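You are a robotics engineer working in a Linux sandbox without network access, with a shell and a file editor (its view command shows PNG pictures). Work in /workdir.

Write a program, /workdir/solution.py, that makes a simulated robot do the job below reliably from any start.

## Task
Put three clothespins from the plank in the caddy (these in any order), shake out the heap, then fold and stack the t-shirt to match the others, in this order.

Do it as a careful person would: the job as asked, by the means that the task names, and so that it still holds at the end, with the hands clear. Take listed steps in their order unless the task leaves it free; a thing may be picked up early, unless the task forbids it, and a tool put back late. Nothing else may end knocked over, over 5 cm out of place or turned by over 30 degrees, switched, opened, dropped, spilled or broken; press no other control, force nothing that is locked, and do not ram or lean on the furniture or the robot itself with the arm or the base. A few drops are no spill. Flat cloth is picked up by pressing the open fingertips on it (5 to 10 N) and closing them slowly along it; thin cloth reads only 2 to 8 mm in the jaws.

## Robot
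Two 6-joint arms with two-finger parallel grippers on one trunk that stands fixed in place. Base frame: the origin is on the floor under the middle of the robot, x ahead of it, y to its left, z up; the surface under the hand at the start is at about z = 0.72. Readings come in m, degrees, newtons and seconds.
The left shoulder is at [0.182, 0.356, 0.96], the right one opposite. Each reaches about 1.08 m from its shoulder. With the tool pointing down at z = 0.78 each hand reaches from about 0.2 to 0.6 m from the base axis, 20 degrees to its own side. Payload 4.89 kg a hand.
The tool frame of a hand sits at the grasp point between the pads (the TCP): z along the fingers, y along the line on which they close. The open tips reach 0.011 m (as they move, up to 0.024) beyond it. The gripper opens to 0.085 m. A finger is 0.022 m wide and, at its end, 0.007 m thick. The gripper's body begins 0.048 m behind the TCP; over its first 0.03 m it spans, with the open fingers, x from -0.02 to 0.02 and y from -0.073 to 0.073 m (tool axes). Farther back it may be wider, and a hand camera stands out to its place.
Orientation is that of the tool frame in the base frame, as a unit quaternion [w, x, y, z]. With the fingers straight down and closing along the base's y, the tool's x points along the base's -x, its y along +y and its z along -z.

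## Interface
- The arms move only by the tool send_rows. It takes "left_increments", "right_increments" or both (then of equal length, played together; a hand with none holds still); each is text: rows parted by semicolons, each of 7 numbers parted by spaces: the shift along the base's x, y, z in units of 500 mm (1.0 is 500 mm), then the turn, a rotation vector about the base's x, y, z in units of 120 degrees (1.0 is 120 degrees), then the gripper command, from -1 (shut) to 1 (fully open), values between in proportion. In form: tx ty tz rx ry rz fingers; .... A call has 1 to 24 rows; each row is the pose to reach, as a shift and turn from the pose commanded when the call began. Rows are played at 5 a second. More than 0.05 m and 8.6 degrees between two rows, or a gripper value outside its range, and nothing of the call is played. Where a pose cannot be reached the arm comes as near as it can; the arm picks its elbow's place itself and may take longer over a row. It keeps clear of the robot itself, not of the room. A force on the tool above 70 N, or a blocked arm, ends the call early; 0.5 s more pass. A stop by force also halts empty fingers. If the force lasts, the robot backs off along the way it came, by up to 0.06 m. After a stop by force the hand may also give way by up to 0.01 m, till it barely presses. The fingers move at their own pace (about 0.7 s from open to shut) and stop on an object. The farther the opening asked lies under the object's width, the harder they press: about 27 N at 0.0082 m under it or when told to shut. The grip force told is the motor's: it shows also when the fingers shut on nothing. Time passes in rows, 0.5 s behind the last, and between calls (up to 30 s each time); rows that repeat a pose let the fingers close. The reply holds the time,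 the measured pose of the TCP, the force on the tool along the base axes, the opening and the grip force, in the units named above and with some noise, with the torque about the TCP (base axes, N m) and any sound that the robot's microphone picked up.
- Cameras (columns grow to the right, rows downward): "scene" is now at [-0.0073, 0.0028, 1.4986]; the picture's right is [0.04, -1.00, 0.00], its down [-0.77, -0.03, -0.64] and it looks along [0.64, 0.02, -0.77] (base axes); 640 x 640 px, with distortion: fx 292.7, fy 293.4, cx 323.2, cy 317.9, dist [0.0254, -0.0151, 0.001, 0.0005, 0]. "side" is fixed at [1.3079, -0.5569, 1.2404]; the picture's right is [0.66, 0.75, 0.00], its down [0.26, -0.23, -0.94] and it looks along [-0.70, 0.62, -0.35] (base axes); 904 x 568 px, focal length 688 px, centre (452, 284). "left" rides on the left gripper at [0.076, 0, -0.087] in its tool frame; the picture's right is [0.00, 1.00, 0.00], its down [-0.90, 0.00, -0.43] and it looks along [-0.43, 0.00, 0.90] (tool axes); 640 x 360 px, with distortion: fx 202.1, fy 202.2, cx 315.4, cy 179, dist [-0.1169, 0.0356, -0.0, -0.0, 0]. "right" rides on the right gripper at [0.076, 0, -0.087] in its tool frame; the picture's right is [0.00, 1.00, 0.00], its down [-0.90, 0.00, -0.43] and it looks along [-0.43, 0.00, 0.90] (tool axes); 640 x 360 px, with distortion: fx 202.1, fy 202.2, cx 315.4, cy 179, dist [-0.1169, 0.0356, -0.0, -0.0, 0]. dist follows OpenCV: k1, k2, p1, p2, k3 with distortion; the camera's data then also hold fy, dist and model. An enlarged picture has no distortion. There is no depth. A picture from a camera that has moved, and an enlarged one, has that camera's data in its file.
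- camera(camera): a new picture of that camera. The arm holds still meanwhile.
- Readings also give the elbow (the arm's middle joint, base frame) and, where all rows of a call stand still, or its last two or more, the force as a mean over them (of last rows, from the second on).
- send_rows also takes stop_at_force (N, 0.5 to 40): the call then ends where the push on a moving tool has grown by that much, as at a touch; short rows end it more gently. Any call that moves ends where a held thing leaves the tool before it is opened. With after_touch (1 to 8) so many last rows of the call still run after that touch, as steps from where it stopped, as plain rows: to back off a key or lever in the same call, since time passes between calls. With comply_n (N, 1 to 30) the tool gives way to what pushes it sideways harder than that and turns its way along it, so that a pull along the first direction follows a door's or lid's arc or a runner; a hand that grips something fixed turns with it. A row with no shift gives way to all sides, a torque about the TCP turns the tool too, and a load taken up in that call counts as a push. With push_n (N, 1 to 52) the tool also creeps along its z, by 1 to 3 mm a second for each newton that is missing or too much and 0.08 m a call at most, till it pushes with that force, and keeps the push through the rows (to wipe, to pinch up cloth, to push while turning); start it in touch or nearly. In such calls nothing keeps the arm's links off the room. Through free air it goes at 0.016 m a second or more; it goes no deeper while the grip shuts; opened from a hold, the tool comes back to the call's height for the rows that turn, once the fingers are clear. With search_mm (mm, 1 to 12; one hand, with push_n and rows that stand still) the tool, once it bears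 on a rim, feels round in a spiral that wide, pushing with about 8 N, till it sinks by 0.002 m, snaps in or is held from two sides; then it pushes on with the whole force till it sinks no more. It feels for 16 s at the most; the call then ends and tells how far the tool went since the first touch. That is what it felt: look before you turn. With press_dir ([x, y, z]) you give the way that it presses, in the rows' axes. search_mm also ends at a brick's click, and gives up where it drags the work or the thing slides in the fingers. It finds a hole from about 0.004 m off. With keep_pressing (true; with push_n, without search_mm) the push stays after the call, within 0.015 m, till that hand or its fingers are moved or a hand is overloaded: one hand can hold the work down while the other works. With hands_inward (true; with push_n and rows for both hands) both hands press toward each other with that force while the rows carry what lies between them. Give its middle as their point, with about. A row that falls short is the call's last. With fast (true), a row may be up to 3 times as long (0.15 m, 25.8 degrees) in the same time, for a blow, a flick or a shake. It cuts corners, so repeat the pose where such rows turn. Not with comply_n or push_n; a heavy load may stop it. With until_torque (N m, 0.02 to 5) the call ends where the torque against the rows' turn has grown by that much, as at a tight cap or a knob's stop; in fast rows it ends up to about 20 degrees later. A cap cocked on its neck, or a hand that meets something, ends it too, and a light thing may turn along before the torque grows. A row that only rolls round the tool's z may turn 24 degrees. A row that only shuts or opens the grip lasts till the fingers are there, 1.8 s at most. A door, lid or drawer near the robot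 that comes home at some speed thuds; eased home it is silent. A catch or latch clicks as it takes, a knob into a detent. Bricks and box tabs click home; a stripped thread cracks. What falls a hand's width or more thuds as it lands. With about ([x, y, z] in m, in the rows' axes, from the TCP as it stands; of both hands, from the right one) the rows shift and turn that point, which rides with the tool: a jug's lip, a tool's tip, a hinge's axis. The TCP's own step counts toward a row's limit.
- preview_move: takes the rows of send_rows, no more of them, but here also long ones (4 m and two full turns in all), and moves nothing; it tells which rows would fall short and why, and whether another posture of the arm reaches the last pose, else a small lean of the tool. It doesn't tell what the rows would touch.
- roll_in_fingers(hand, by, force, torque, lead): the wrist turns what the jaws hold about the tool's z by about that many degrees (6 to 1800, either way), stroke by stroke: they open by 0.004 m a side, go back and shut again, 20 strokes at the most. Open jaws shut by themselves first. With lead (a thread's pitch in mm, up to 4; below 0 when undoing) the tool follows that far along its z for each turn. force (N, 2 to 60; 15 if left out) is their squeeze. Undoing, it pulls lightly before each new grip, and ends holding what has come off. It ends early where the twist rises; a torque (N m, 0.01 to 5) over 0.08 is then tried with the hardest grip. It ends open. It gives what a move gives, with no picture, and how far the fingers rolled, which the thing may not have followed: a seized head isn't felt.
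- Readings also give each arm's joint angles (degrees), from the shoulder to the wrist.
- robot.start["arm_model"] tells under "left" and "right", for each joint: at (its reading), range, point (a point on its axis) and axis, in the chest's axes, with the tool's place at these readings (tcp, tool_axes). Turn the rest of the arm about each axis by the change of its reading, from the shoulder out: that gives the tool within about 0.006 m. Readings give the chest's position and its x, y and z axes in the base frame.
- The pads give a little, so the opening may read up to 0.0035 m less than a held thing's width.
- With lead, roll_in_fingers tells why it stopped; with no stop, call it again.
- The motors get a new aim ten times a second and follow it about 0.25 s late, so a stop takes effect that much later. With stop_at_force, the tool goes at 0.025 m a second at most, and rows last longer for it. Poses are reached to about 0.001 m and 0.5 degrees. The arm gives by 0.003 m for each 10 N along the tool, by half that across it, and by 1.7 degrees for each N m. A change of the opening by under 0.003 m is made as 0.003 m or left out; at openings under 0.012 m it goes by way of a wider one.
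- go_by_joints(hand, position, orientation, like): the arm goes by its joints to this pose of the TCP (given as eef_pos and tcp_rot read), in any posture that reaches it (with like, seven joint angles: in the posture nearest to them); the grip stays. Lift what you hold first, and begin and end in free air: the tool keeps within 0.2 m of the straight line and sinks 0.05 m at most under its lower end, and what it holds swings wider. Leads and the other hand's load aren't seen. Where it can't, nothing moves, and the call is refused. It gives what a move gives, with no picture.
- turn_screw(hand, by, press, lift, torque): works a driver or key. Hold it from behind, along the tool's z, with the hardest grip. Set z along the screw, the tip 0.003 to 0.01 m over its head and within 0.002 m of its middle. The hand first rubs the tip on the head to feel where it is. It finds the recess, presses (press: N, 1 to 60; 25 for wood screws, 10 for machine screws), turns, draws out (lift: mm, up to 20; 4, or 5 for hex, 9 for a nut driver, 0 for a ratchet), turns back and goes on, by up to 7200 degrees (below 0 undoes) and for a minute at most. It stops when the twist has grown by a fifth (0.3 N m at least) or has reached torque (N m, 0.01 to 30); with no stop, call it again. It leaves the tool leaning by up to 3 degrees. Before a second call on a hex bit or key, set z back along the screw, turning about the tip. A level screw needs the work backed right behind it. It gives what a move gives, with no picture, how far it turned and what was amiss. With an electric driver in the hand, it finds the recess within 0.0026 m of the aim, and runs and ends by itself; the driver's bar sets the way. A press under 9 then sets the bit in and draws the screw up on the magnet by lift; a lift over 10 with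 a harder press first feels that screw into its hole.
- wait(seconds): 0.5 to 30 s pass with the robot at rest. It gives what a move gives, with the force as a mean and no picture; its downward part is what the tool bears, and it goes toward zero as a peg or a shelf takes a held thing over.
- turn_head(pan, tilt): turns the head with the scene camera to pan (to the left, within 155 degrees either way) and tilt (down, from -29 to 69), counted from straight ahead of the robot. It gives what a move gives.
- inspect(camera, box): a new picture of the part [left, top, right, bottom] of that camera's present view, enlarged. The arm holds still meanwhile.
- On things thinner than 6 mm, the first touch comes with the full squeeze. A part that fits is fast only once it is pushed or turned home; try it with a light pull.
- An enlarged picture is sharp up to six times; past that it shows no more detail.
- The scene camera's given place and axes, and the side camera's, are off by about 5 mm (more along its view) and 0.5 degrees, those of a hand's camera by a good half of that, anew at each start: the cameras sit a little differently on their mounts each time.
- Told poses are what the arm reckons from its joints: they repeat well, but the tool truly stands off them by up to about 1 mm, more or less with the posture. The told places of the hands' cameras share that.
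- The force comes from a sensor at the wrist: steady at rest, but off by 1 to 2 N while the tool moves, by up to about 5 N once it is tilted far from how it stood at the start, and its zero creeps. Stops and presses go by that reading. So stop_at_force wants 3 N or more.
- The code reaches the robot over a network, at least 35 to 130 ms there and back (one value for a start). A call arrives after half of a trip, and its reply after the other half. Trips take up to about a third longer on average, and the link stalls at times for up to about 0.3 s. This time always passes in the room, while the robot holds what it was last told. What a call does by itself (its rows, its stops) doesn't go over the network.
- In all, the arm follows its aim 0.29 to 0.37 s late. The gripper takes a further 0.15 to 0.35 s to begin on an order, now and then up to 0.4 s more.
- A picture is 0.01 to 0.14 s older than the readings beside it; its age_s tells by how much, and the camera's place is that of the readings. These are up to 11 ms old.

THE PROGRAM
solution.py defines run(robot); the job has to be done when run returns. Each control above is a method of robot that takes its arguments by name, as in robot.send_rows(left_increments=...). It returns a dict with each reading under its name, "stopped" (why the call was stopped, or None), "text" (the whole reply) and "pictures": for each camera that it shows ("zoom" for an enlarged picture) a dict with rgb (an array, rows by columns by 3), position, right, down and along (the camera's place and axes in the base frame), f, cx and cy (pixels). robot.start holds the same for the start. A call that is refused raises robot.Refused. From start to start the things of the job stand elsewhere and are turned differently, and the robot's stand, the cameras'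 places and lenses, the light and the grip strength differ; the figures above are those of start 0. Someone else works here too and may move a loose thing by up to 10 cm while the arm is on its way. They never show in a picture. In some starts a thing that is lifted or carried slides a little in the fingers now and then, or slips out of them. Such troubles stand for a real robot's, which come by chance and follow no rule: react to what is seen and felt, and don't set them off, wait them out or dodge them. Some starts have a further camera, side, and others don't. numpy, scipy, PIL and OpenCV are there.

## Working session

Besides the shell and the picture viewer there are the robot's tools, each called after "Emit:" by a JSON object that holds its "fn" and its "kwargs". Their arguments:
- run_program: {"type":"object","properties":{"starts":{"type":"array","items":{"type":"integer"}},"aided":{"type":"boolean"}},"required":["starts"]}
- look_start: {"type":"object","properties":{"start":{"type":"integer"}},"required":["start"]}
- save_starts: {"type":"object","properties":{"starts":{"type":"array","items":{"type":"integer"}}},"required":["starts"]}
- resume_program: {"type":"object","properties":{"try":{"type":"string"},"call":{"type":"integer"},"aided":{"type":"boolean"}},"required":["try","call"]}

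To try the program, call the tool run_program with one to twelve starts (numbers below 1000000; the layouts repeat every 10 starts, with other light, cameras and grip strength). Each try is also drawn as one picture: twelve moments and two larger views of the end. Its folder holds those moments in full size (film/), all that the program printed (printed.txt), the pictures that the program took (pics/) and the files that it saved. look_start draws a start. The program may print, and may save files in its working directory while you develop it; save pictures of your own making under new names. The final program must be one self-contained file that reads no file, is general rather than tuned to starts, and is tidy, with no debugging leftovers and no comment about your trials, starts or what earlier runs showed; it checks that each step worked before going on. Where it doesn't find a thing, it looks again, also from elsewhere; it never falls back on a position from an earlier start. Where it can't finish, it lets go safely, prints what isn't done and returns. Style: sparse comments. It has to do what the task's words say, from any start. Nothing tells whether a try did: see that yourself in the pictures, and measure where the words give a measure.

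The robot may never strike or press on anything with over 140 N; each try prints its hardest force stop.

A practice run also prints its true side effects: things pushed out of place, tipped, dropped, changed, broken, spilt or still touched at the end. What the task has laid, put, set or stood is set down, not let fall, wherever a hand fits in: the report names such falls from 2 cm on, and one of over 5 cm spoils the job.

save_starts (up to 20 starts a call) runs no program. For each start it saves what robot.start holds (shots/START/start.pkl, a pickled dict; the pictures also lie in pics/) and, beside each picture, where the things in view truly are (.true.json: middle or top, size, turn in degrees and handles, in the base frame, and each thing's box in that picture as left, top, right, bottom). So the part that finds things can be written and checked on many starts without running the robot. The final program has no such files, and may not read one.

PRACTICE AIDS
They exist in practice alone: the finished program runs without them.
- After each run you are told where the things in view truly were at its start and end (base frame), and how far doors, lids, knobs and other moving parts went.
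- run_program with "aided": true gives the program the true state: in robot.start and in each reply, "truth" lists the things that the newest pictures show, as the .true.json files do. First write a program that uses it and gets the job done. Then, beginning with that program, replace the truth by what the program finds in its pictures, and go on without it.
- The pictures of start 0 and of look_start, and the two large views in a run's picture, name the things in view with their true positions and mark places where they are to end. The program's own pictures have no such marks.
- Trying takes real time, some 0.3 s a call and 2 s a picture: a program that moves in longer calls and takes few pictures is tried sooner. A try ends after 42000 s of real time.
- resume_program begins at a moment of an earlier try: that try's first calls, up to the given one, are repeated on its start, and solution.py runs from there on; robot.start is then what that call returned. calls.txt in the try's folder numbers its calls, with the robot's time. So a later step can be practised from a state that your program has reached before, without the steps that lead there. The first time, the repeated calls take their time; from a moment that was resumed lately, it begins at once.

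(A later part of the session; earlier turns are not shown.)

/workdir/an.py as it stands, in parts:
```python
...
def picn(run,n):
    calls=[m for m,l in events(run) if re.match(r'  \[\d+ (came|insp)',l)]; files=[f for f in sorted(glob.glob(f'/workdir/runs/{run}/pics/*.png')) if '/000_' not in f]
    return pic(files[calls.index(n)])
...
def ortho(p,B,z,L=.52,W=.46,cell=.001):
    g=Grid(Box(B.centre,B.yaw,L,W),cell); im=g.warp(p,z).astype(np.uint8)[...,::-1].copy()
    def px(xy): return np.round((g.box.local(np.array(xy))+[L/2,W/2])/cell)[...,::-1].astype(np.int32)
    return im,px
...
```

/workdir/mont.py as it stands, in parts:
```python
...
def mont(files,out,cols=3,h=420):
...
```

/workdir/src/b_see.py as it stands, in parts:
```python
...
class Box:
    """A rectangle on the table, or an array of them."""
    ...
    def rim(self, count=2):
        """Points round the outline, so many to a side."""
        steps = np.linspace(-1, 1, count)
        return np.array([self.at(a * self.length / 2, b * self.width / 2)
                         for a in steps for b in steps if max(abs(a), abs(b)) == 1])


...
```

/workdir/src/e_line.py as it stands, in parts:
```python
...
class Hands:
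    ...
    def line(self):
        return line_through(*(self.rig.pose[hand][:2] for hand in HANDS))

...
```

```bash
cd /workdir && cat src/g_shirt.py
```

```text
class Shirt:
    """Shakes the heap out, folds the hem half under, and then the sides as it lays the shirt on the pile."""

    def __init__(self, rig, scene, pile):
        self.rig, self.scene, self.pile, self.hands = rig, scene, pile, Hands(rig, scene)
        self.grid = Grid(scene.table, 0.003, 0.01)
        self.spot = self.middle

    @property
    def limit(self):
        """The y at which the free part of the table begins."""
        scene = self.scene
        return scene.side * max((scene.side * thing.rim()[:, 1]).max() for thing in (scene.caddy, scene.plank, scene.pile))

    @property
    def middle(self):
        return np.array([self.scene.near + 0.4, (self.scene.end + self.limit) / 2])

    def see(self, pictures, z=TABLE_Z + 0.006):
        return Cloth(self.grid, pictures, z, self.scene.pile.distance(self.grid.xy) > 0.04)

    def overview(self, *before):
        """Both hands look down on the shirt, each from its own side."""
        poses = {}
        for hand, xy in tips_of(Box(self.spot, 90, 0.38)).items():
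            xy = AXIS[hand] + unit(xy - AXIS[hand]) * np.clip(reach(hand, xy), 0.35, 0.86)
            poses[hand] = to(xy, TABLE_Z + 0.42, -90 * SIDE[hand], (0, 0), OPEN)
        self.rig.move(*before, poses)
        cloth = self.see([self.rig.picture(hand) for hand in HANDS])
        self.spot = cloth.points.mean(0)
        return cloth

    def take_tip(self, hand, view, score, jaw=0.046, thickest=0.009, z=TABLE_Z + 0.006):
        """Pinches the tip of the cloth that scores highest, with a new look after a miss."""
        for attempt in range(3):
            cloth = self.see([self.scene.look(hand, *view)], z)
            scores = score(cloth.points) - 5 * over(self.scene.table.distance(cloth.points) + 0.02)
            if self.hands.pinch_tip(hand, *cloth.tip(scores), jaw, 45) and (attempt or self.rig.gap(hand) < thickest):
                return cloth
            self.rig.move(*self.hands.withdraw([hand], jaw))
        raise Trouble('the fingers get no hold of the cloth')

    def hang_up(self):
        """The outer hand lifts the heap by a corner, shakes it and trails it; the inner one takes the lowest tip."""
        rig, scene, hand = self.rig, self.scene, self.scene.outer
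        scene.clear([scene.inner])
        self.take_tip(hand, (self.spot, 0.42), lambda xy: norm(xy - xy.mean(0)) - 3 * over(reach(hand, xy) - 0.93),
                      0.06, OPEN, TABLE_Z + 0.015)
        top = np.array([scene.near + 0.14, self.limit + scene.side * 0.16])
        top[0] = max(top[0], AXIS[hand][0] + np.sqrt(over(0.5 ** 2 - (top[1] - AXIS[hand][1]) ** 2)))
        way = unit(np.array([scene.near + 0.66, scene.end - scene.side * 0.1]) - top)
        start, yaw = rig.pose[hand][:2], rig.nearest_yaw(hand, heading(top - AXIS[hand]), top)
        rig.move({hand: to(z=TABLE_Z + 0.06), 'pace': 0.03}, {hand: to(start + 0.3 * (top - start), 1.15), 'pace': CARRY},
                 {hand: to(top, 1.6, yaw, 45 * arm_plane(hand, top))}, *self.hands.shake([hand], 1.6))
        rig.move({hand: to(top + 0.1 * way, 1.49), 'pace': CARRY}, {hand: to(top + 0.35 * way, 1.31), 'pace': CARRY},
                 {hand: to(top + 0.58 * way, 1.2, tilt=20 * way), 'pace': CARRY})
        tip = top + 0.1 * way
        self.take_tip(scene.inner, (tip, 0.25, rig.nearest_yaw(scene.inner, heading(way) + 90, tip)), lambda xy: -(xy @ way))

    def stretch_out(self, lifted, line, z, most):
        """Brings both hands up to a line, and shakes the shirt between them before and after pulling it taut."""
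        rig, hands = self.rig, self.hands
        rig.move({lifted: to(z=TABLE_Z + 0.06), 'pace': 0.03},
                 {hand: to(xy, z, rig.nearest_yaw(hand, line.yaw, xy), (0, 0)) for hand, xy in tips_of(line).items()},
                 *hands.shake(HANDS, z))
        return hands.tauten(line, z, most)

    def span(self):
        return norm(self.rig.pose['left'][:3] - self.rig.pose['right'][:3])

    def open_diagonal(self):
        """Lays the shirt down between the two corners, and trades one for the corner that trails; tells if the print is up."""
        rig, scene, hands = self.rig, self.scene, self.hands
        line = Box(self.middle + [0.05, scene.side * 0.03], 90, min(self.span(), 0.66))
        line = self.stretch_out(scene.inner, line, 1.36, 0.76)
        low = hands.legs(stop(line, 1.24, -0.17), stop(Box(line.centre, 90, line.length - 0.02), TABLE_Z + 0.04, 0.37, 0.06))
        low[-1][scene.inner][2] += 0.1
        rig.move(*hands.shake(HANDS, 1.36)[:-1], *low)
        rig.move(*hands.withdraw([scene.outer], 0.05))
        cloth = self.take_tip(scene.outer, (line.at(0, 0.08), 0.4, 0), lambda xy: xy @ toward(-12 * scene.side))
        return bool(cloth.chest)

    def shake_out(self):
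        """Ends with the shirt laid flat from a hem corner in the inner hand and a sleeve in the outer one."""
        scene = self.scene
        self.hang_up()
        side = 1 if self.open_diagonal() else -1
        line = self.stretch_out(scene.outer, Box(self.middle, 90, self.span() - 0.04), 1.4, 0.68)
        pair, = [pair for pair in both_ways(FLANKS) if pair[HANDS.index(scene.inner), 0] > FOLD and body_side(pair) == side]
        plans = self.plans(line, pair, SHIRT, line.length, self.places(SHIRT), 10)
        if not self.lay([(cost, [stop(line, 1.4)], stops, frame) for cost, stops, frame in plans], SHIRT):
            raise Trouble('the arms have no room to lay the shirt down')

    def grip_cost(self, line):
        scene, cost = self.scene, awkward(line, 0.87)
        for xy in tips_of(line).values():
            cost = cost + 5 * over(scene.table.distance(xy) + 0.04) + 3 * over(0.05 - np.abs(scene.plank.distance(xy)))
            cost = cost + 3 * over(0.1 - scene.pile.distance(xy)) + 3 * over(0.08 - scene.caddy.distance(xy))
        return cost

    def stack_cost(self, frame, pair, pile):
        line = held_line(frame, pair)
        return self.grip_cost(line) + drape_cost(pile, pair) + 0.001 * np.abs(line.yaw - held_line(pile, pair).yaw)

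    def places(self, shape):
        """Frames in which the shape lies on the free table and can be taken for the next fold, and their costs."""
        scene = self.scene
        x, y, yaw = combinations(np.arange(-0.27, 0.28, 0.03), np.arange(-0.54, 0.55, 0.03), np.arange(0, 360, 7.5))
        frames = Box(scene.table.at(x, y), yaw)
        if shape is HALF:
            cost = np.min([self.stack_cost(frames, pair, self.pile.work) for pair in both_ways(CREASES)], 0)
        else:
            cost = np.min([self.grip_cost(held_line(frames, pair)) for pair in both_ways(WAIST)], 0)
        best = np.argsort(cost + over(scene.table.distance(frames.at(*shape.T[..., None])) + 0.015).mean(0))[:5000]
        cells = square_cells(0.5, 0.09).reshape(-1, 2)
        cells = np.vstack([shape, cells[inward(shape, cells) > 0]])
        frames = Box(frames.centre[best], yaw[best])
        points = frames.at(*cells.T[..., None])
        each = over(scene.table.distance(points) + 0.015) + 0.01 * (scene.plank.distance(points) < 0.01)
        for thing in (scene.caddy, scene.pile, self.pile.work if shape is HALF else scene.board):
            each += 2 * over(0.06 - thing.distance(points))
        return frames, cost[best] + np.where(np.abs(cells[:, 1]) > 0.25, 0.4, 1) @ each

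    @staticmethod
    def plans(start, pair, shape, span, places, count):
        """Different ways to lay the shape down from this hold: the cost, the stops and its frame."""
        frames, cost = places
        side, drop = body_side(pair), np.abs(line_through(*pair).local(shape)[:, 1]).max()
        lines = held_line(frames, pair)
        lines.length = span
        halfway = Box((start.centre + lines.at(0, 0.8 * side * drop)) / 2, (start.yaw + lines.yaw) / 2, span)
        cost = cost + awkward(lines, 0.94) + awkward(lines, 1.0, 0.8 * side * drop) + awkward(halfway, 0.97)
        cost += 0.0003 * np.abs(lines.yaw - start.yaw) + 0.2 * awkward(lines, 1.0, side * (drop + 0.06))
        for best in varied(cost, lines, count, 0.08, 16):
            line, backs = Box(lines.centre[best], lines.yaw[best], span), np.linspace(0.6 * drop, drop + 0.06, 14)
            high, low = (side * backs[(awkward(line, limit, side * backs) - 0.5 * backs).argmin()] for limit in (0.89, 0.97))
            yield cost[best], [stop(line, TABLE_Z + drop + 0.13, high), stop(line, TABLE_Z + drop + 0.02, low),
                               stop(line, TABLE_Z + 0.76 * drop, 0.8 * side * drop, LAY),
                               stop(line, TABLE_Z + 0.025, 0, LAY, 15 * side)], Box(frames.centre[best], frames.yaw[best])

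    def next_effort(self, frame, shape):
        """How hard it will be to take the shape up from there for its next fold."""
        efforts = [300]
        for pair in both_ways(CREASES if shape is HALF else WAIST):
            line = held_line(frame, pair)
            stops = drape(self.pile.work, pair) if shape is HALF else [stop(line, 1.2)]
            if self.grip_cost(line) < 0.45:
                efforts.append(effort_of(self.scene, lifting(line, stops[0]) + stops)[0])
        return min(efforts)

    def lay(self, plans, shape=None, jaw=None):
        """Takes the shirt up unless it is held, shakes it and lays it down by the best plan; False if the arms fit none."""
        rig, hands, best = self.rig, self.hands, (np.inf,)
        for cost, lift, stops, frame in sorted(plans, key=lambda plan: plan[0])[:14]:
            if cost + 0.03 < best[0]:
                effort, style = effort_of(self.scene, lift + stops, None if jaw else {hand: hands.flip(hand) for hand in HANDS})
                if effort < 160:
                    cost += (effort + (0 if shape is None else self.next_effort(frame, shape))) / 1000
                    best = min(best, (cost, lift, stops, frame, style), key=lambda plan: plan[0])
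        if best[0] == np.inf:
            return False
        _, lift, stops, frame, hands.style = best
        if jaw:
            hands.pinch_line(lift[0], jaw)
        rig.move(*hands.legs(*lift[1:], stops[0]), *hands.shake(HANDS, stops[0][4], 0.06))
        if not all(rig.holds(hand) for hand in HANDS):
            raise Trouble('the shirt has slipped')
        rig.move(*hands.legs(*stops, stops[-1]))
        rig.move(*hands.withdraw(HANDS))
        self.spot = frame.at(0.13 if shape is SHIRT else 0.02)
        return True

    def lay_anew(self, holds, shape, jaw):
        """Lays the shape out by the best of these (line, pair, span, cost) holds."""
        places, plans = self.places(shape), []
        for line, pair, span, extra in holds:
            if self.grip_cost(line) < 0.45:
                plans += [(cost + extra + self.grip_cost(line), lifting(line, stops[0]), stops, frame)
                          for cost, stops, frame in self.plans(line, pair, shape, span, places, 8)]
        return self.lay(plans, shape, jaw)

    def spread(self, cloth, frame, shape):
        """Takes the open shirt by two corners and lays it out again, with the print up."""
        holds = []
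        for pair in both_ways(SHOULDERS + (HEM + FLANKS if shape is SHIRT else [])):
            points = np.array([cloth.inset(frame.at(*point)) for point in pair])
            line, missed = line_through(*points), norm(frame.local(points) - pair).sum()
            span = np.clip(norm(pair[0] - pair[1]) - 0.01, line.length + 0.01, line.length + 0.06)
            holds.append((line, frame.local(points) * [1, 1 if cloth.chest else -1], span, missed))
        return self.lay_anew(holds, SHIRT, 0.046)

    def fold_across(self, cloth, frame):
        """Lifts the flat shirt by its waist, and lays it down with the hem half underneath."""
        low, high = cloth.ends(frame, 1, FOLD)
        if min(-low, high) < 0.195 or max(-low, high) > 0.28:
            return False
        pairs = both_ways([((FOLD, min(high, 0.245) - 0.02), (FOLD, max(low, -0.245) + 0.02))])
        return self.lay_anew([(held_line(frame, pair), pair, 0.465, 0) for pair in pairs], HALF, 0.06)

    def half_frame(self, cloth, frame):
        """The frame of the half-folded shirt, set by its fold; None unless that lies square and in its place."""
        folds = np.array([cloth.ends(frame, 0, aside)[1] for aside in (-0.13, 0, 0.13)])
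        necks = np.array([cloth.ends(frame, 0, aside)[0] for aside in (-0.073, 0.073)])
        low, high = cloth.ends(frame, 1, 0.14)
        if np.ptp(folds) > 0.03 or abs(folds.mean() - necks.mean() - 0.365) > 0.02 or min(-low, high) < 0.2:
            return None
        return Box(frame.at(folds.mean() - FOLD), frame.yaw - 0.6 * np.degrees((folds[2] - folds[0]) / 0.26))

    def stack(self, frame):
        """Lifts the shirt along one crease, and lays it on the pile with both sides underneath."""
        pile, plans = self.scene.pile, []
        for pair in both_ways(CREASES):
            stops = drape(pile, pair)
            plans.append((self.stack_cost(frame, pair, pile), lifting(held_line(frame, pair), stops[0]), stops, pile))
        return self.lay(plans, jaw=0.065)

    def put_down(self):
        """After a mishap: lays what still hangs in a hand on the free table, and lifts both hands clear."""
        rig, scene = self.rig, self.scene
        holders = [hand for hand in (scene.outer, scene.inner) if rig.holds(hand)][:1]
        free = [hand for hand in HANDS if hand not in holders]
        rig.move(*self.hands.withdraw(free, OPEN))
        scene.clear(free)
        for hand in holders:
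            xy = AXIS[hand] + unit(self.middle - AXIS[hand]) * min(reach(hand, self.middle), 0.88)
            rig.move({hand: to(z=1.55), 'pace': CARRY}, {hand: to(xy), 'pace': CARRY},
                     {hand: to(z=TABLE_Z + 0.1, tilt=(0, 0)), 'pace': 0.06})
            rig.move(*self.hands.withdraw([hand], OPEN))
        self.spot = self.middle if holders else self.spot

    def advance(self, first):
        """Looks at the shirt and does the step that its state calls for; tells whether it now lies on the pile."""
        cloth = self.overview()
        frame, shape, fit = cloth.pose()
        if fit > 0.68 and not first:
            half = cloth.chest and shape is HALF and self.half_frame(cloth, frame)
            if half and not self.pile.drawn:
                self.scene.clear([self.scene.outer])
                self.pile.draw_out()
                return False
            if half and self.stack(half):
                return True
            if cloth.chest and shape is SHIRT and fit > 0.76 and self.fold_across(cloth, frame):
                return False
            if self.spread(cloth, frame, shape):
                return False
        self.shake_out()
        return False

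    def do(self):
        for step in range(14):
            try:
                if self.advance(step == 0):
                    return self.scene.clear([self.scene.outer])
            except Trouble:
                self.put_down()
        raise Trouble('the shirt does not come to lie as it should')
```

```bash
cd /workdir && cat src/x_debug.py src/z_dbg.py src/z_pile.py src/layouts.py dbg.sh mk.sh; cat an.py; ls runs | tail -40
```

```text
import time, pickle, traceback
def log(*a):
    with open('log.txt','a') as f: print(*a,file=f)
np.set_printoptions(precision=3,suppress=True,linewidth=200)
def show(x):
    if isinstance(x,Box): return 'Box(%s %.1f %.3f %.3f)'%(x.centre,x.yaw,x.length,x.width) if np.ndim(x.yaw)==0 else 'Boxes'
    if isinstance(x,(tuple,list)): return '('+', '.join(show(y) for y in x[:5])+')'
    if isinstance(x,dict): return '{'+', '.join('%s: %s'%(k,show(v)) for k,v in x.items())+'}' if 'rgb' not in x else 'pic'
    if isinstance(x,np.ndarray): return str(x).replace('\n','') if x.size<16 else 'arr%s'%(x.shape,)
    if isinstance(x,float): return '%.3f'%x
    if isinstance(x,Cloth): return 'Cloth(%s area %.3f chest %s)'%(x.points.mean(0),len(x.points)*9e-6,show(x.chest))
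    if callable(x) or isinstance(x,(Grid,Scene)): return '_'
    return str(x)
class Timed:
    def __init__(s,r): s.r=r; s.start=r.start; s.Refused=r.Refused; s.t=r.start.get('time_s',0); s.n=0; s.truth=r.start.get('truth',[]); s.k=0; s.pics=0
    def __getattr__(s,k):
        def f(**kw):
            t=time.time(); o=getattr(s.r,k)(**kw); s.n+=1
            T=o.get('time_s',s.t); x=''
            if k in('camera','inspect'):
                s.truth=o.get('truth',[]); x=kw['camera']
            if k=='send_rows':
                n=max(len(v.split(';')) for q,v in kw.items() if q.endswith('increments'))
                x='rows %d '%n+' '.join('%s %s F%s g%.4f/%.0f'%(h[0],np.array(o[h+'_eef_pos']),np.array(o[h+'_force']),o[h+'_finger_gap'],o[h+'_gripper_force']) for h in HANDS if h+'_increments' in kw)
                if o['stopped']: x+=' STOP '+o['stopped']
                tx=o.get('text','')
                for l in tx.split('\n'):
                    if any(w in l for w in('short','sound','heard','slow','nearest')): x+=' | '+l[:200]
            log('  [%d %s w%.0f t%.1f+%.1f] %s'%(s.n,k[:4],time.time()-t,s.t,T-s.t,x)); s.t=T
            return o
        return f
def truth(r,*names):
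    for t in r.truth:
        if any(n in t['name'] for n in names): log('   truth',t['name'],t.get('centre'),t.get('yaw'),t.get('size',''))
def snap(rig,tag,pts,cams=('side','scene')):
    r=rig.robot; r.k+=1
    for cam in cams:
        c=r.start['pictures'].get(cam)
        if c is None: continue
        uv=project(c,np.array(pts,float)); h,w=c['rgb'].shape[:2]
        lo=np.clip(uv.min(0)-5,0,[w-20,h-20]); hi=np.clip(uv.max(0)+5,lo+20,[w,h])
        z=r.inspect(camera=cam,box=[int(lo[0]),int(lo[1]),int(hi[0]),int(hi[1])])['pictures']['zoom']
        cv2.imwrite('d%02d_%s_%s.jpg'%(r.k,tag,cam),z['rgb'][...,::-1])
    log('snap',r.k,tag)
def snap_hands(rig,tag,m=.16,**k):
    P=[rig.pose[h][:3] for h in HANDS]; snap(rig,tag,[[p[0]+a,p[1]+b,z] for p in P for a in(-m,m) for b in(-m,m) for z in (.72,p[2]+.05)],**k)
class Cap(Exception): pass
def trace(cls,*names,tell=()):
    for n in names:
        def mk(n,f):
            def g(self,*a,**k):
                log('>',n,show(a),show(k) if k else '')
                try: o=f(self,*a,**k)
                except Trouble as e: log('!',n,e); raise
                if o is not None: log('<',n,show(o))
                if tell: truth(self.rig.robot,*tell)
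                return o
            return g
        setattr(cls,n,mk(n,getattr(cls,n)))
def trace_fn(*names):
    for n in names:
        def mk(n,f):
            def g(*a,**k):
                o=f(*a,**k); log('=',n,show(o)); return o
            return g
        globals()[n]=mk(n,globals()[n])
def ticket():
    import os
    for i in range(99):
        try: os.mkdir('/tmp/ticket/%d'%i); return i
        except FileExistsError: pass
CAP=190
_run=run
def run(robot):
    robot=Timed(robot); st={'tag':'','t0':None,'spent':0}
    trace_fn('find_table','find_plank','find_pins','fit_pin')
    trace(Scene,'see_pile','see_caddy')
    trace(Pins,'search','count','grip_for','pick','place','move_caddy','parking_place')
    trace(Pile,'work_place','best_stroke','draw_out','push_home')
    trace(Cloth,'pose'); trace(Hands,'pinch_line','pinch_tip','tauten')
    trace(Shirt,'overview','see','hang_up','open_diagonal','shake_out','spread','fold_across','half_frame','stack','put_down','advance','do')
    def hook(cls,n,pre=None,post=None):
        f=getattr(cls,n)
        def g(s,*a,**k):
            if pre: pre(s,*a)
            o=f(s,*a,**k)
            if post: post(s,o,*a)
            return o
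        setattr(cls,n,g)
    for n in ('hang_up','open_diagonal','spread','fold_across','stack'): hook(Shirt,n,(lambda n:lambda s,*a:st.update(tag=n))(n))
    def cap(s,first):
        if first: st['t0']=robot.t
        if robot.t-st['t0']>CAP: raise Cap
    hook(Shirt,'advance',cap)
    hook(Pile,'draw_out',lambda s:st.update(t1=robot.t),lambda s,o:st.update(t0=st['t0']+robot.t-st['t1']))
    hook(Shirt,'stretch_out',post=lambda s,o,*a:snap_hands(s.rig,'stretch'))
    hook(Shirt,'lay',lambda s,*a:st.update(lay=0),lambda s,o,*a:(log('lay',o,show(s.hands.style),s.spot),st.pop('lay')))
    hook(Hands,'withdraw',post=lambda s,o,*a:st.update(out=st['tag']=='stack'))
    _legs,_move=Hands.legs,Rig.move
    def legs(s,*stops):
        L=_legs(s,*stops)
        if 'lay' in st and len(stops)>=5:
            log('stops',*(show(x) for x in stops)); S=in_steps([stop(s.line(),min(s.rig.pose[h][2] for h in HANDS)),*stops])[1:]
            for j in ((0,2,3,4,5) if st['tag']=='stack' else (0,2)):
                i=[i for i in range(len(S)) if np.allclose(S[i],stops[j])][0]; L[i]['snap']='%s%d'%(st['tag'],j)
        return L
    def move(s,*L,**k):
        part=[]
        for leg in L:
            part.append(leg)
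            if 'snap' in leg: _move(s,*part,**k); part=[]; snap_hands(s,leg['snap'])
        return _move(s,*part,**k) if part else False
    Hands.legs,Rig.move=legs,move
    def shots(s,z):
        p=s.scene.pile; P=[[*q,z] for q in Box(p.centre,p.yaw,.5,.45).rim() for z in(.72,.82)]; snap(s.rig,'pile',P)
    hook(Pile,'push_home',shots,lambda s,o,z:shots(s,z))
    try: _run(robot)
    except Cap: print('Not done: out of time')
    except Exception as e: log(traceback.format_exc()); print(repr(e))
    print('time',robot.t,'calls',robot.n)
_run=run
STACKED_Z=PILE_Z-.012
def run(robot):
    robot=Timed(robot)
    trace_fn('find_table','find_plank','find_pins','fit_pin')
    trace(Scene,'see_pile','see_caddy')
    trace(Pins,'search','count','grip_for','pick','place','move_caddy','parking_place')
    trace(Pile,'work_place','drag','push','draw_out','push_home')
    def shots(s):
        p=s.scene.pile; P=[[*q,z] for q in Box(p.centre,p.yaw,.5,.45).rim() for z in(.72,.82)]; snap(s.rig,'pile',P,('side',))
    def do(s):
        s.pile.draw_out(); shots(s)
    Shirt.do=do
    try: _run(robot)
    except Exception as e: log(traceback.format_exc()); print(repr(e))
    print('time',robot.t,'calls',robot.n)
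# heap, near, end, caddy, plank, pile
LAYOUTS={0:((.668,-.204),.31,-.39,(.521,.262,-140),(.85,.435,0),(.933,.692,4)),1:((.589,-.317),.21,-.5,(.489,.235,23),(.759,.293,-1),(.838,.592,0)),
2:((.626,-.714),.25,-.85,(.59,-.027,172),(.766,-.028,0),(.851,.253,4)),3:((.785,.112),.255,.31,(.655,-.36,-108),(.545,-.52,0),(.508,-.81,183)),
4:((.687,-.353),.3,-.5,(.762,.195,64),(.86,.295,-4),(.925,.583,1)),5:((.586,-.268),.3,-.46,(.701,.299,126),(.85,.375,0),(.93,.63,0)),
6:((.784,.017),.26,.2,(.835,-.808,100),(.581,-.614,1),(.474,-.88,181)),7:((.627,-.486),.26,-.65,(.48,.06,-13),(.81,.16,5),(.84,.44,7)),
8:((.693,-.237),.31,-.39,(.458,.45,-15),(.834,.417,-6),(.917,.71,1)),9:((.596,-.39),.22,-.5,(.617,.219,-69),(.764,.318,-7),(.812,.601,8))}
#!/bin/bash
/workdir/mk.sh a_rig.py b_see.py c_scene.py d_pins.py e_line.py f_pile.py g_shirt.py z_run.py x_debug.py ${1:-z_dbg.py}
#!/bin/bash
cd /workdir/src; cat "$@" > ../solution.py
import sys,re,glob,os; sys.path.insert(0,'/workdir')
from t4 import *
def events(run):
    """(call number, text) for each log line"""
    n=0; out=[]
    for l in open(f'/workdir/runs/{run}/log.txt').read().split('\n'):
        m=re.match(r'  \[(\d+) ',l)
        if m: n=int(m[1])
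        out.append((n,l))
    return out
def picn(run,n):
    calls=[m for m,l in events(run) if re.match(r'  \[\d+ (came|insp)',l)]; files=[f for f in sorted(glob.glob(f'/workdir/runs/{run}/pics/*.png')) if '/000_' not in f]
    return pic(files[calls.index(n)])
def pbox(l):
    m=re.search(r'Box\(\[ *(\S+) +(\S+?) *\] (\S+) (\S+) (\S+?)\)',l); v=list(map(float,m.groups())); return Box(v[:2],*v[2:])
def ortho(p,B,z,L=.52,W=.46,cell=.001):
    g=Grid(Box(B.centre,B.yaw,L,W),cell); im=g.warp(p,z).astype(np.uint8)[...,::-1].copy()
    def px(xy): return np.round((g.box.local(np.array(xy))+[L/2,W/2])/cell)[...,::-1].astype(np.int32)
    return im,px
def label(im,t): cv2.putText(im,t,(5,22),0,.7,(255,0,0),2); return im
def overviews(run):
    ev=events(run); out=[]; tag='start'
    for i,(n,l) in enumerate(ev):
        m=re.match(r'> (hang_up|spread|fold_across|draw_out|put_down|stack)',l)
        if m: tag=m[1]
        if l.startswith('< overview'):
            ns=[m for m,t in ev[:i] if ' came ' in t][-2:]; out.append((tag,[picn(run,m) for m in ns],ev[i+2][1]))
    return out
def table_of(run): return [pbox(l) for n,l in events(run) if l.startswith('= find_table')][-1]
013_start5
013_start6
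013_start7
013_start8
013_start9
014_start8
015_start0
015_start1
015_start2
015_start3
015_start4
015_start5
015_start6
015_start7
015_start8
015_start9
016_start0
016_start1
016_start13
016_start16
016_start2
016_start3
016_start4
016_start5
016_start6
016_start7
016_start8
016_start9
017_start20
017_start21
017_start22
017_start23
017_start24
017_start25
017_start26
017_start27
017_start28
017_start29
017_start32
017_start36
```

```bash
cd /workdir && grep -v '^  \[' runs/017_start21/log.txt | cut -c1-260 | head -120; ls runs/017_start21; cat runs/017_start21/printed.txt
```

```text
= find_table (Box([0.631 0.136] 0.0 0.830 1.290), 0.296)
= find_plank (Box([0.75  0.286] -1.5 0.320 0.150), 0.630)
> see_pile (arr(60,)) 
< see_pile Box([0.838 0.589] -0.8 0.354 0.278)
> work_place () 
< work_place Box([0.698 0.329] 54.2 0.354 0.278)
> search (0) 
= find_plank (Box([0.761 0.293] -1.5 0.320 0.150), 0.787)
= find_pins (Box([0.876 0.387] 0.0 0.080 0.018), Box([0.79  0.295] 90.0 0.080 0.018), Box([0.968 0.323] 280.0 0.080 0.018), Box([0.656 0.225] 0.0 0.080 0.018), Box([0.726 0.291] 0.0 0.080 0.018))
> parking_place (Box([0.698 0.329] 54.2 0.354 0.278)) 
< parking_place [0.476 0.611]
> move_caddy ([0.476 0.611], 0.030) 
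> see_caddy () 
< see_caddy Box([0.486 0.233] 23.0 0.135 0.135)
> see_caddy () 
< see_caddy Box([0.477 0.612] 24.0 0.135 0.135)
> pick (Box([0.876 0.387] 0.0 0.080 0.018)) 
= fit_pin (Box([0.875 0.385] 177.0 0.080 0.018), 0.165)
> grip_for (Box([0.875 0.385] 177.0 0.080 0.018)) 
< grip_for ([ 0.875  0.39   0.721 -3.     0.     0.     0.04 ], 0.000)
= fit_pin (Box([0.875 0.384] 177.0 0.080 0.018), 0.169)
> grip_for (Box([0.875 0.384] 177.0 0.080 0.018)) 
< grip_for ([ 0.875  0.389  0.721 -3.     0.     0.     0.04 ], 0.000)
= fit_pin (Box([0.875 0.385] 177.0 0.080 0.018), 0.166)
> grip_for (Box([0.875 0.385] 177.0 0.080 0.018)) 
< grip_for ([ 0.875  0.39   0.721 -3.     0.     0.     0.04 ], 0.000)
> pick (Box([0.79  0.295] 90.0 0.080 0.018)) 
= fit_pin (Box([0.787 0.293] 90.0 0.080 0.018), 0.148)
> grip_for (Box([0.787 0.293] 90.0 0.080 0.018)) 
< grip_for ([ 0.787  0.315  0.735 90.     0.     0.     0.04 ], -0.022)
< pick -0.022
> place (-0.022, 0.027) 
> see_caddy () {yaw: 24.000, gap: 0}
< see_caddy Box([0.478 0.613] 23.0 0.135 0.135)
> count () 
> see_caddy () 
< see_caddy Box([0.479 0.612] 24.0 0.135 0.135)
< count 1
> pick (Box([0.968 0.323] 280.0 0.080 0.018)) 
= fit_pin (Box([0.967 0.32 ] 283.0 0.080 0.018), 0.173)
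> grip_for (Box([0.967 0.32 ] 283.0 0.080 0.018)) 
< grip_for ([  0.967   0.32    0.723 -77.      2.699 -11.692   0.04 ], -0.000)
< pick -0.000
> place (-0.000, -0.027) 
> see_caddy () {yaw: 23.000, gap: 0}
< see_caddy Box([0.479 0.612] 24.0 0.135 0.135)
> count () 
> see_caddy () 
< see_caddy Box([0.477 0.612] 24.0 0.135 0.135)
< count 2
> pick (Box([0.656 0.225] 0.0 0.080 0.018)) 
= fit_pin (Box([0.636 0.225] 177.0 0.080 0.018), 0.101)
> grip_for (Box([0.636 0.225] 177.0 0.080 0.018)) 
< grip_for ([ 0.636  0.225  0.735 -3.     0.     0.     0.04 ], 0.000)
= fit_pin (Box([0.634 0.225] 177.0 0.080 0.018), 0.104)
> grip_for (Box([0.634 0.225] 177.0 0.080 0.018)) 
< grip_for ([ 0.634  0.225  0.735 -3.     0.     0.     0.04 ], 0.000)
= fit_pin (Box([0.634 0.225] 177.0 0.080 0.018), 0.104)
> grip_for (Box([0.634 0.225] 177.0 0.080 0.018)) 
< grip_for ([ 0.634  0.225  0.735 -3.     0.     0.     0.04 ], 0.000)
> pick (Box([0.726 0.291] 0.0 0.080 0.018)) 
= fit_pin (Box([0.711 0.29 ] 0.0 0.080 0.018), 0.049)
> search (0) 
= find_plank (Box([0.763 0.293] -1.5 0.320 0.150), 0.789)
= find_pins (Box([0.878 0.387] 0.0 0.080 0.018), Box([0.658 0.225] 0.0 0.080 0.018), Box([0.87  0.377] 0.0 0.080 0.018), Box([0.74  0.291] 0.0 0.080 0.018), Box([0.754 0.225] 0.0 0.080 0.018))
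> pick (Box([0.878 0.387] 0.0 0.080 0.018)) 
= fit_pin (Box([0.875 0.384] 177.0 0.080 0.018), 0.155)
> grip_for (Box([0.875 0.384] 177.0 0.080 0.018)) 
< grip_for ([ 0.875  0.389  0.721 -3.     0.     0.     0.04 ], 0.000)
= fit_pin (Box([0.875 0.384] 177.0 0.080 0.018), 0.165)
> grip_for (Box([0.875 0.384] 177.0 0.080 0.018)) 
< grip_for ([ 0.875  0.389  0.721 -3.     0.     0.     0.04 ], 0.000)
= fit_pin (Box([0.875 0.384] 177.0 0.080 0.018), 0.162)
> grip_for (Box([0.875 0.384] 177.0 0.080 0.018)) 
< grip_for ([ 0.875  0.389  0.721 -3.     0.     0.     0.04 ], 0.000)
> pick (Box([0.658 0.225] 0.0 0.080 0.018)) 
= fit_pin (Box([0.638 0.225] 0.0 0.080 0.018), 0.097)
> grip_for (Box([0.638 0.225] 0.0 0.080 0.018)) 
< grip_for ([0.638 0.225 0.735 0.    0.    0.    0.04 ], -0.000)
= fit_pin (Box([0.635 0.225] 177.0 0.080 0.018), 0.107)
> grip_for (Box([0.635 0.225] 177.0 0.080 0.018)) 
< grip_for ([ 0.635  0.225  0.735 -3.     0.     0.     0.04 ], 0.000)
= fit_pin (Box([0.636 0.225] 177.0 0.080 0.018), 0.109)
> grip_for (Box([0.636 0.225] 177.0 0.080 0.018)) 
< grip_for ([ 0.636  0.225  0.735 -3.     0.     0.     0.04 ], 0.000)
> pick (Box([0.87  0.377] 0.0 0.080 0.018)) 
= fit_pin (Box([0.875 0.384] 177.0 0.080 0.018), 0.167)
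> grip_for (Box([0.875 0.384] 177.0 0.080 0.018)) 
< grip_for ([ 0.875  0.389  0.721 -3.     0.     0.     0.04 ], 0.000)
= fit_pin (Box([0.875 0.384] 177.0 0.080 0.018), 0.169)
> grip_for (Box([0.875 0.384] 177.0 0.080 0.018)) 
< grip_for ([ 0.875  0.389  0.721 -3.     0.     0.     0.04 ], 0.000)
= fit_pin (Box([0.875 0.384] 177.0 0.080 0.018), 0.166)
> grip_for (Box([0.875 0.384] 177.0 0.080 0.018)) 
< grip_for ([ 0.875  0.389  0.721 -3.     0.     0.     0.04 ], 0.000)
> pick (Box([0.74  0.291] 0.0 0.080 0.018)) 
= fit_pin (Box([0.721 0.289] 177.0 0.080 0.018), 0.049)
> pick (Box([0.754 0.225] 0.0 0.080 0.018)) 
= fit_pin (Box([0.746 0.224] 0.0 0.080 0.018), 0.064)
> search (1) 
= find_plank (Box([0.759 0.289] -1.5 0.320 0.150), 0.794)
= find_pins (Box([0.874 0.383] 0.0 0.080 0.018), Box([0.632 0.225] 0.0 0.080 0.018), Box([0.878 0.331] 170.0 0.080 0.018), Box([0.724 0.289] 0.0 0.080 0.018), Box([0.602 0.301] 90.0 0.080 0.018))
> pick (Box([0.874 0.383] 0.0 0.080 0.018)) 
= fit_pin (Box([0.875 0.384] 177.0 0.080 0.018), 0.184)
> grip_for (Box([0.875 0.384] 177.0 0.080 0.018)) 
< grip_for ([ 0.875  0.389  0.721 -3.     0.     0.     0.04 ], 0.000)
= fit_pin (Box([0.874 0.384] 177.0 0.080 0.018), 0.182)
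> grip_for (Box([0.874 0.384] 177.0 0.080 0.018)) 
< grip_for ([ 0.874  0.389  0.721 -3.     0.     0.     0.04 ], 0.000)
= fit_pin (Box([0.875 0.384] 177.0 0.080 0.018), 0.182)
> grip_for (Box([0.875 0.384] 177.0 0.080 0.018)) 
< grip_for ([ 0.875  0.389  0.721 -3.     0.     0.     0.04 ], 0.000)
> pick (Box([0.632 0.225] 0.0 0.080 0.018)) 
= fit_pin (Box([0.635 0.227] 0.0 0.080 0.018), 0.072)
> pick (Box([0.878 0.331] 170.0 0.080 0.018)) 
= fit_pin (Box([0.875 0.333] 350.0 0.080 0.018), 0.055)
> pick (Box([0.724 0.289] 0.0 0.080 0.018)) 
= fit_pin (Box([0.73  0.289] 0.0 0.080 0.018), 0.048)
> pick (Box([0.602 0.301] 90.0 0.080 0.018)) 
= fit_pin (Box([0.602 0.303] 90.0 0.080 0.018), 0.089)
calls.txt
film
film.png
log.txt
pics
printed.txt
solution.py
Not done: the clothespins, and so the shirt (only 2 pins are in the caddy)
time 563.5 calls 370
```

```bash
cd /workdir && cat /tmp/a2.py /tmp/b2.py /tmp/b3.py t4.py; ls /tmp/*.py
```

```text
exec(open('/workdir/an.py').read())
rows=[]; what=sys.argv[2]; N=int(sys.argv[3])
for k in sys.argv[4:]:
    run='%s_start%s'%(sys.argv[1],k); ev=events(run); S=known(int(k)%10)
    i=[j for j,(n,l) in enumerate(ev) if l.startswith('> '+what)]
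    if not i: continue
    i=i[0]; ims=[]; last=None
    C=Box(S.pile.centre+[-.11*(1 if S.side<0 else -.3),S.side*.16],0.,.76,.84); g=Grid(C,.003)
    def px(xy): return np.round((np.array([C.length/2,C.width/2])-C.local(np.array(xy)))/.003)[...,::-1].astype(np.int32)
    for n,l in ev[i+1:]:
        if l.startswith(('> overview','> move_caddy','> put_down')): break
        if ' came ' in l: last=n
        if l.startswith(('< see_pile','! see_pile')):
            im=g.warp(picn(run,last),PILE_Z-.012).astype(np.uint8)[::-1,::-1,::-1].copy()
            if l[0]=='<': cv2.polylines(im,[px(pbox(l).at(*PILE.T))],True,(0,255,0),1)
            ims.append(label(im,k))
        if l.startswith(('> push (','> drag (')):
            v=list(map(float,re.findall(r'-?\d+\.\d*',l)[:4])); cv2.arrowedLine(ims[-1],tuple(map(int,px(v[:2]))),tuple(map(int,px(v[:2]+v[3]*toward(v[2])))),(255,0,0) if 'push' in l else (0,200,0),2)
    rows+=(ims+[ims[0]*0]*N)[:N]
mont(rows,'v/m.jpg',N,200 if N<10 else 170)
import sys; sys.path.insert(0,'/workdir')
from t4 import *
ims=[]; rng=np.random.default_rng(int(sys.argv[1]))
for k in map(int,sys.argv[2:] or range(10)):
    S=known(k); t0=time.time(); P=Pile(None,S); W=P.work; N=Pins(None,S)
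    S.caddy=Box(N.parking_place(W),S.caddy.yaw,.135,.135)
    print(k,'work',W.centre,W.yaw,'effort %.0f'%P.effort(W),'over %.3f'%P.overhang(W.centre),'%.1fs'%(time.time()-t0))
    true=[S.pile]
    def see_pile(z=0): S.pile=Box(true[0].centre+rng.normal(0,.002,2),true[0].yaw+rng.normal(0,.5),.354,.278); return S.pile
    S.see_pile=see_pile
    def act(top):
        def f(xy,way,length,*a):
            p=true[0]; c=p.local(xy); sh=(.7 if top else 1.25)*rng.uniform(.75,1.3); w=toward(way)
            for i in range(10): p=slide(p,c,w,length/10,sh)
            true[0]=p=Box(p.centre+rng.normal(0,.05*length,2),p.yaw,p.length,p.width); box(p,(180,180,255))
            cv2.arrowedLine(im,tuple(map(int,px(xy))),tuple(map(int,px(xy+length*w))),(0,160,0) if top else (255,0,0),2)
            log.append('%s%.2f(R%.2f)'%('T' if top else 'e',length,reach(S.inner,xy-.05*w*(1-top)))); return True
        return f
    P.drag,P.push=act(1),act(0)
    for fn,aim in ((P.draw_out,W),(lambda:P.push_home(True),P.home)):
        im,px,box=canvas(S); box(aim,(0,0,255),2); log=[]; t0=time.time()
        try: fn()
        except Trouble as e: log.append(str(e))
        print('   ',' '.join(log),'stray %.3f'%stray(true[0],aim),'%.1fs'%(time.time()-t0)); ims.append(im)
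mont(ims,'v/m.jpg',4,300)
import sys; sys.path.insert(0,'/workdir')
from t4 import *
for k in map(int,sys.argv[1:]):
    S=known(k); seen=[]
    e=Pile.effort
    def eff(s,p): o=e(s,p); seen.append((p,o)); return o
    Pile.effort=eff; P=Pile(None,S); Pile.effort=e
    print(k,'work',P.work.centre,P.work.yaw)
    for p,o in sorted(seen,key=lambda x:x[1])[:14]:
        print('   ',p.centre,p.yaw,'move %.2f'%norm(p.centre-S.pile.centre),'effort %.0f'%o,[round(effort_of(S,drape(p,q))[0]) for q in both_ways(CREASES)],'over %.3f'%P.overhang(p.centre))
import sys,time; sys.path.insert(0,'/workdir')
from ld import *
M=mod('a_rig.py','b_see.py','c_scene.py','d_pins.py','e_line.py','f_pile.py','g_shirt.py'); globals().update({k:v for k,v in vars(M).items() if k[0]!='_'})
np.set_printoptions(precision=3,suppress=True,linewidth=200)
L=mod('layouts.py').LAYOUTS
def known(k):
    h,n,e,c,p,q=L[k]; S=Scene.__new__(Scene); S.table=Box((n+.415,e-np.sign(e)*.645),0.,.83,1.29); S.caddy=Box(c[:2],c[2],.135,.135); S.plank=Box(p[:2],p[2],.32,.15); S.pile=Box(q[:2],q[2],.354,.278)
    S.inner='left' if S.pile.centre[1]>S.table.centre[1] else 'right'; S.outer,S.side=OTHER[S.inner],-SIDE[S.inner]; S.near=n; S.end=e
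    S.bench=Box(S.table.at(0,-S.side*(.645+.53)),0.,2.,1.); S.board=Box(S.pile.at(-.008),S.pile.yaw,.37,.3); return S
def canvas(S):
    im=np.full((330,460,3),255,np.uint8); c=S.table.centre[1]
    def px(p): p=np.array(p); return np.round(np.stack([230-(p[...,1]-c)*280,340-p[...,0]*280-20],-1)).astype(np.int32)
    def box(B,col,t=1):
        cv2.polylines(im,[px(B.rim()[[0,1,3,2]])],True,col,t)
        if B.length>.35 and B.length<.7: cv2.circle(im,tuple(map(int,px(B.at(-B.length/2+.03)))),4,col,1)
    for B,col in ((S.table,(0,0,0)),(S.plank,(0,180,200)),(S.board,(60,90,120)),(S.caddy,(255,150,150))): box(B,col)
    for h in HANDS: cv2.circle(im,tuple(map(int,px(AXIS[h]))),20,(100,100,100),1)
    return im,px,box
if __name__=='__main__':
  ims=[]
  for k in range(10):
    S=known(k); P=Pile(None,S); t0=time.time(); W=P.work_place(); N=Pins(None,S); pins={}
    for t in ('high_s','midz0','midz1'):
        for q in pk('013_start%d'%k,t)[1]:
            if q['name']=='clothespin': pins[tuple(q['centre'])]=q
    N.loose=[Box(q['centre'][:2],q['yaw'],.08,.018) for q in pins.values()]
    park=N.parking_place(W); via=N.way_for_caddy(S.caddy.centre,park); im,px,box=canvas(S); box(W,(0,0,255),2)
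    cv2.polylines(im,[px([S.caddy.centre,via,park])],False,(255,0,0),1); S.caddy=Box(park,S.caddy.yaw,.135,.135); box(S.caddy,(255,0,0))
    print(k,'work',W.centre,W.yaw,'cost %.1f'%P.work_cost(W),'park',park,'%.1fs'%(time.time()-t0))
    for p in N.loose:
        box(p,(0,100,0)); g,m=N.grip_for(p); print('     pin',p.centre,p.yaw,'R%.2f'%reach(S.inner,p.centre),g,m,'clash %.1f'%S.clash(S.inner,g))
    ims.append(im)
  mont(ims,'v/m.jpg',4,330)
/tmp/a.py
/tmp/a1.py
/tmp/a2.py
/tmp/a3.py
/tmp/b1.py
/tmp/b2.py
/tmp/b3.py
/tmp/o.py
/tmp/p1.py
/tmp/pr.py
/tmp/t.py
/tmp/t1.py
/tmp/t2.py
/tmp/t3.py
/tmp/t4.py
/tmp/t5.py
/tmp/t6.py
/tmp/t7.py
/tmp/t8.py
/tmp/t9.py
```

```bash
cd /workdir && grep -n -m1 -A32 '^> pick' runs/017_start21/log.txt | cut -c1-260; ls runs/017_start21/pics | head -30; for r in 016_start1 013_start1 015_start1; do echo $r; grep -h 'fit_pin\|< grip_for' runs/$r/log.txt | head -12; done
```

```text
40:> pick (Box([0.876 0.387] 0.0 0.080 0.018)) 
41-  [24 send w4 t38.4+1.8] rows 4 l [0.902 0.385 0.984] F[-0.3 -0.1  0.8] g0.0848/0
42-  [25 insp w2 t40.2+0.0] left
43-= fit_pin (Box([0.875 0.385] 177.0 0.080 0.018), 0.165)
44-> grip_for (Box([0.875 0.385] 177.0 0.080 0.018)) 
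45-< grip_for ([ 0.875  0.39   0.721 -3.     0.     0.     0.04 ], 0.000)
46-  [26 send w5 t40.2+2.4] rows 3 l [0.876 0.39  0.775] F[-0.1  0.2  0.5] g0.0405/0
47-  [27 send w4 t42.6+1.8] rows 3 l [0.876 0.39  0.756] F[ 0.  -0.1  0.6] g0.0405/0 STOP stopped in row 3 (left hand): the force on the tool changed by as much as was asked; the commanded pose now lies on the row's line, as far along as the tool got
48-  [28 send w3 t44.4+1.2] rows 2 l [0.876 0.39  0.775] F[ 0.3 -0.1 -0.2] g0.0405/0
49-  [29 send w5 t45.6+2.0] rows 3 l [0.901 0.384 0.984] F[-0.1  0.3  0.4] g0.0853/0
50-  [30 insp w1 t47.6+0.0] left
51-= fit_pin (Box([0.875 0.384] 177.0 0.080 0.018), 0.169)
52-> grip_for (Box([0.875 0.384] 177.0 0.080 0.018)) 
53-< grip_for ([ 0.875  0.389  0.721 -3.     0.     0.     0.04 ], 0.000)
54-  [31 send w5 t47.6+2.4] rows 3 l [0.875 0.393 0.775] F[-0.2 -0.1  0.5] g0.0400/0
55-  [32 send w5 t50.0+2.1] rows 3 l [0.875 0.393 0.751] F[ 0.  -0.3  1.6] g0.0400/0 STOP stopped in row 3 (left hand): the force on the tool changed by as much as was asked; the commanded pose now lies on the row's line, as far along as the tool got
56-  [33 send w4 t52.1+1.1] rows 2 l [0.875 0.393 0.775] F[0.  0.5 0.5] g0.0400/0
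57-  [34 send w4 t53.2+2.1] rows 3 l [0.901 0.383 0.984] F[-0.1  0.3  0.1] g0.0853/0
58-  [35 insp w1 t55.3+0.0] left
59-= fit_pin (Box([0.875 0.385] 177.0 0.080 0.018), 0.166)
60-> grip_for (Box([0.875 0.385] 177.0 0.080 0.018)) 
61-< grip_for ([ 0.875  0.39   0.721 -3.     0.     0.     0.04 ], 0.000)
62-  [36 send w5 t55.3+2.4] rows 3 l [0.875 0.386 0.775] F[ 0.1 -0.1  1. ] g0.0400/0
63-  [37 send w5 t57.7+1.8] rows 3 l [0.875 0.386 0.756] F[-0.3  0.3  1.5] g0.0400/0 STOP stopped in row 3 (left hand): the force on the tool changed by as much as was asked; the commanded pose now lies on the row's line, as far along as the tool got
64-  [38 send w3 t59.5+1.2] rows 2 l [0.875 0.386 0.775] F[-0.3 -0.2  0.2] g0.0400/0
65-> pick (Box([0.79  0.295] 90.0 0.080 0.018)) 
66-  [39 send w4 t60.7+2.3] rows 4 l [0.816 0.291 0.984] F[0.1 0.1 0.1] g0.0853/0
67-  [40 insp w2 t63.0+0.0] left
68-= fit_pin (Box([0.787 0.293] 90.0 0.080 0.018), 0.148)
69-> grip_for (Box([0.787 0.293] 90.0 0.080 0.018)) 
70-< grip_for ([ 0.787  0.315  0.735 90.     0.     0.     0.04 ], -0.022)
71-  [41 send w5 t63.0+2.5] rows 7 l [0.787 0.315 0.789] F[-0.2  0.4  0.8] g0.0400/0
72-  [42 send w4 t65.5+2.0] rows 3 l [0.787 0.316 0.759] F[ 0.  -0.3  0.6] g0.0400/0
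000_left.json
000_left.png
000_right.json
000_right.png
000_scene.json
000_scene.png
000_side.json
000_side.png
002_left.json
002_left.png
003_right.json
003_right.png
004_scene.json
004_scene.png
007_left.json
007_left.png
010_zoom.json
010_zoom.png
012_zoom.json
012_zoom.png
014_zoom.json
014_zoom.png
017_left.json
017_left.png
027_left.json
027_left.png
030_zoom.json
030_zoom.png
036_zoom.json
036_zoom.png
016_start1
= fit_pin (Box([0.787 0.298] 90.0 0.080 0.018), 0.140)
< grip_for ([ 0.787  0.32   0.735 90.     0.     0.     0.04 ], -0.022)
= fit_pin (Box([0.874 0.389] 177.0 0.080 0.018), 0.176)
< grip_for ([ 0.862  0.395  0.721 -3.     0.     0.     0.04 ], 0.012)
= fit_pin (Box([0.874 0.389] 177.0 0.080 0.018), 0.171)
< grip_for ([ 0.862  0.395  0.721 -3.     0.     0.     0.04 ], 0.012)
= fit_pin (Box([0.637 0.232] 0.0 0.080 0.018), 0.077)
= fit_pin (Box([0.913 0.358] 177.0 0.080 0.018), 0.079)
= fit_pin (Box([0.724 0.294] 177.0 0.080 0.018), 0.046)
= fit_pin (Box([0.967 0.327] 283.0 0.080 0.018), 0.167)
< grip_for ([  0.967   0.327   0.723 -77.      2.699 -11.692   0.04 ], -0.000)
013_start1
015_start1
```

```bash
cd /workdir && cat > /tmp/c1.py <<'E'
exec(open('/workdir/an.py').read())
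ims=[]
for run,n in (('017_start21',25),('017_start21',30)):
    p=picn(run,n); B=Box((.875,.385),0.)
    for z in (.736,):
        im,px=ortho(p,B,z,.16,.16,.00025)
        cv2.polylines(im,[px(Box((.875,.385),177.,.08,.018).rim()[[0,1,3,2]])],True,(0,255,0),1)
        cv2.polylines(im,[px(Box((.761,.293),-1.5,.32,.15).rim()[[0,1,3,2]])],True,(255,0,0),1)
        for y in (.39-.02,.39+.02,.39-.027,.39+.027): cv2.line(im,tuple(map(int,px((.864,y)))),tuple(map(int,px((.886,y)))),(0,0,255),1)
        ims.append(im)
mont(ims,'v/m.jpg',2,640)
E
python3 /tmp/c1.py; cat runs/017_start21/calls.txt | sed -n 24,40p | cut -c1-200
```

```text
24 40.2 s send_rows
25 40.3 s inspect
26 42.6 s send_rows
27 44.4 s send_rows
28 45.6 s send_rows
29 47.6 s send_rows
30 47.7 s inspect
31 50.0 s send_rows
32 52.1 s send_rows
33 53.2 s send_rows
34 55.3 s send_rows
35 55.4 s inspect
36 57.7 s send_rows
37 59.5 s send_rows
38 60.7 s send_rows
39 63.0 s send_rows
40 63.0 s inspect
```

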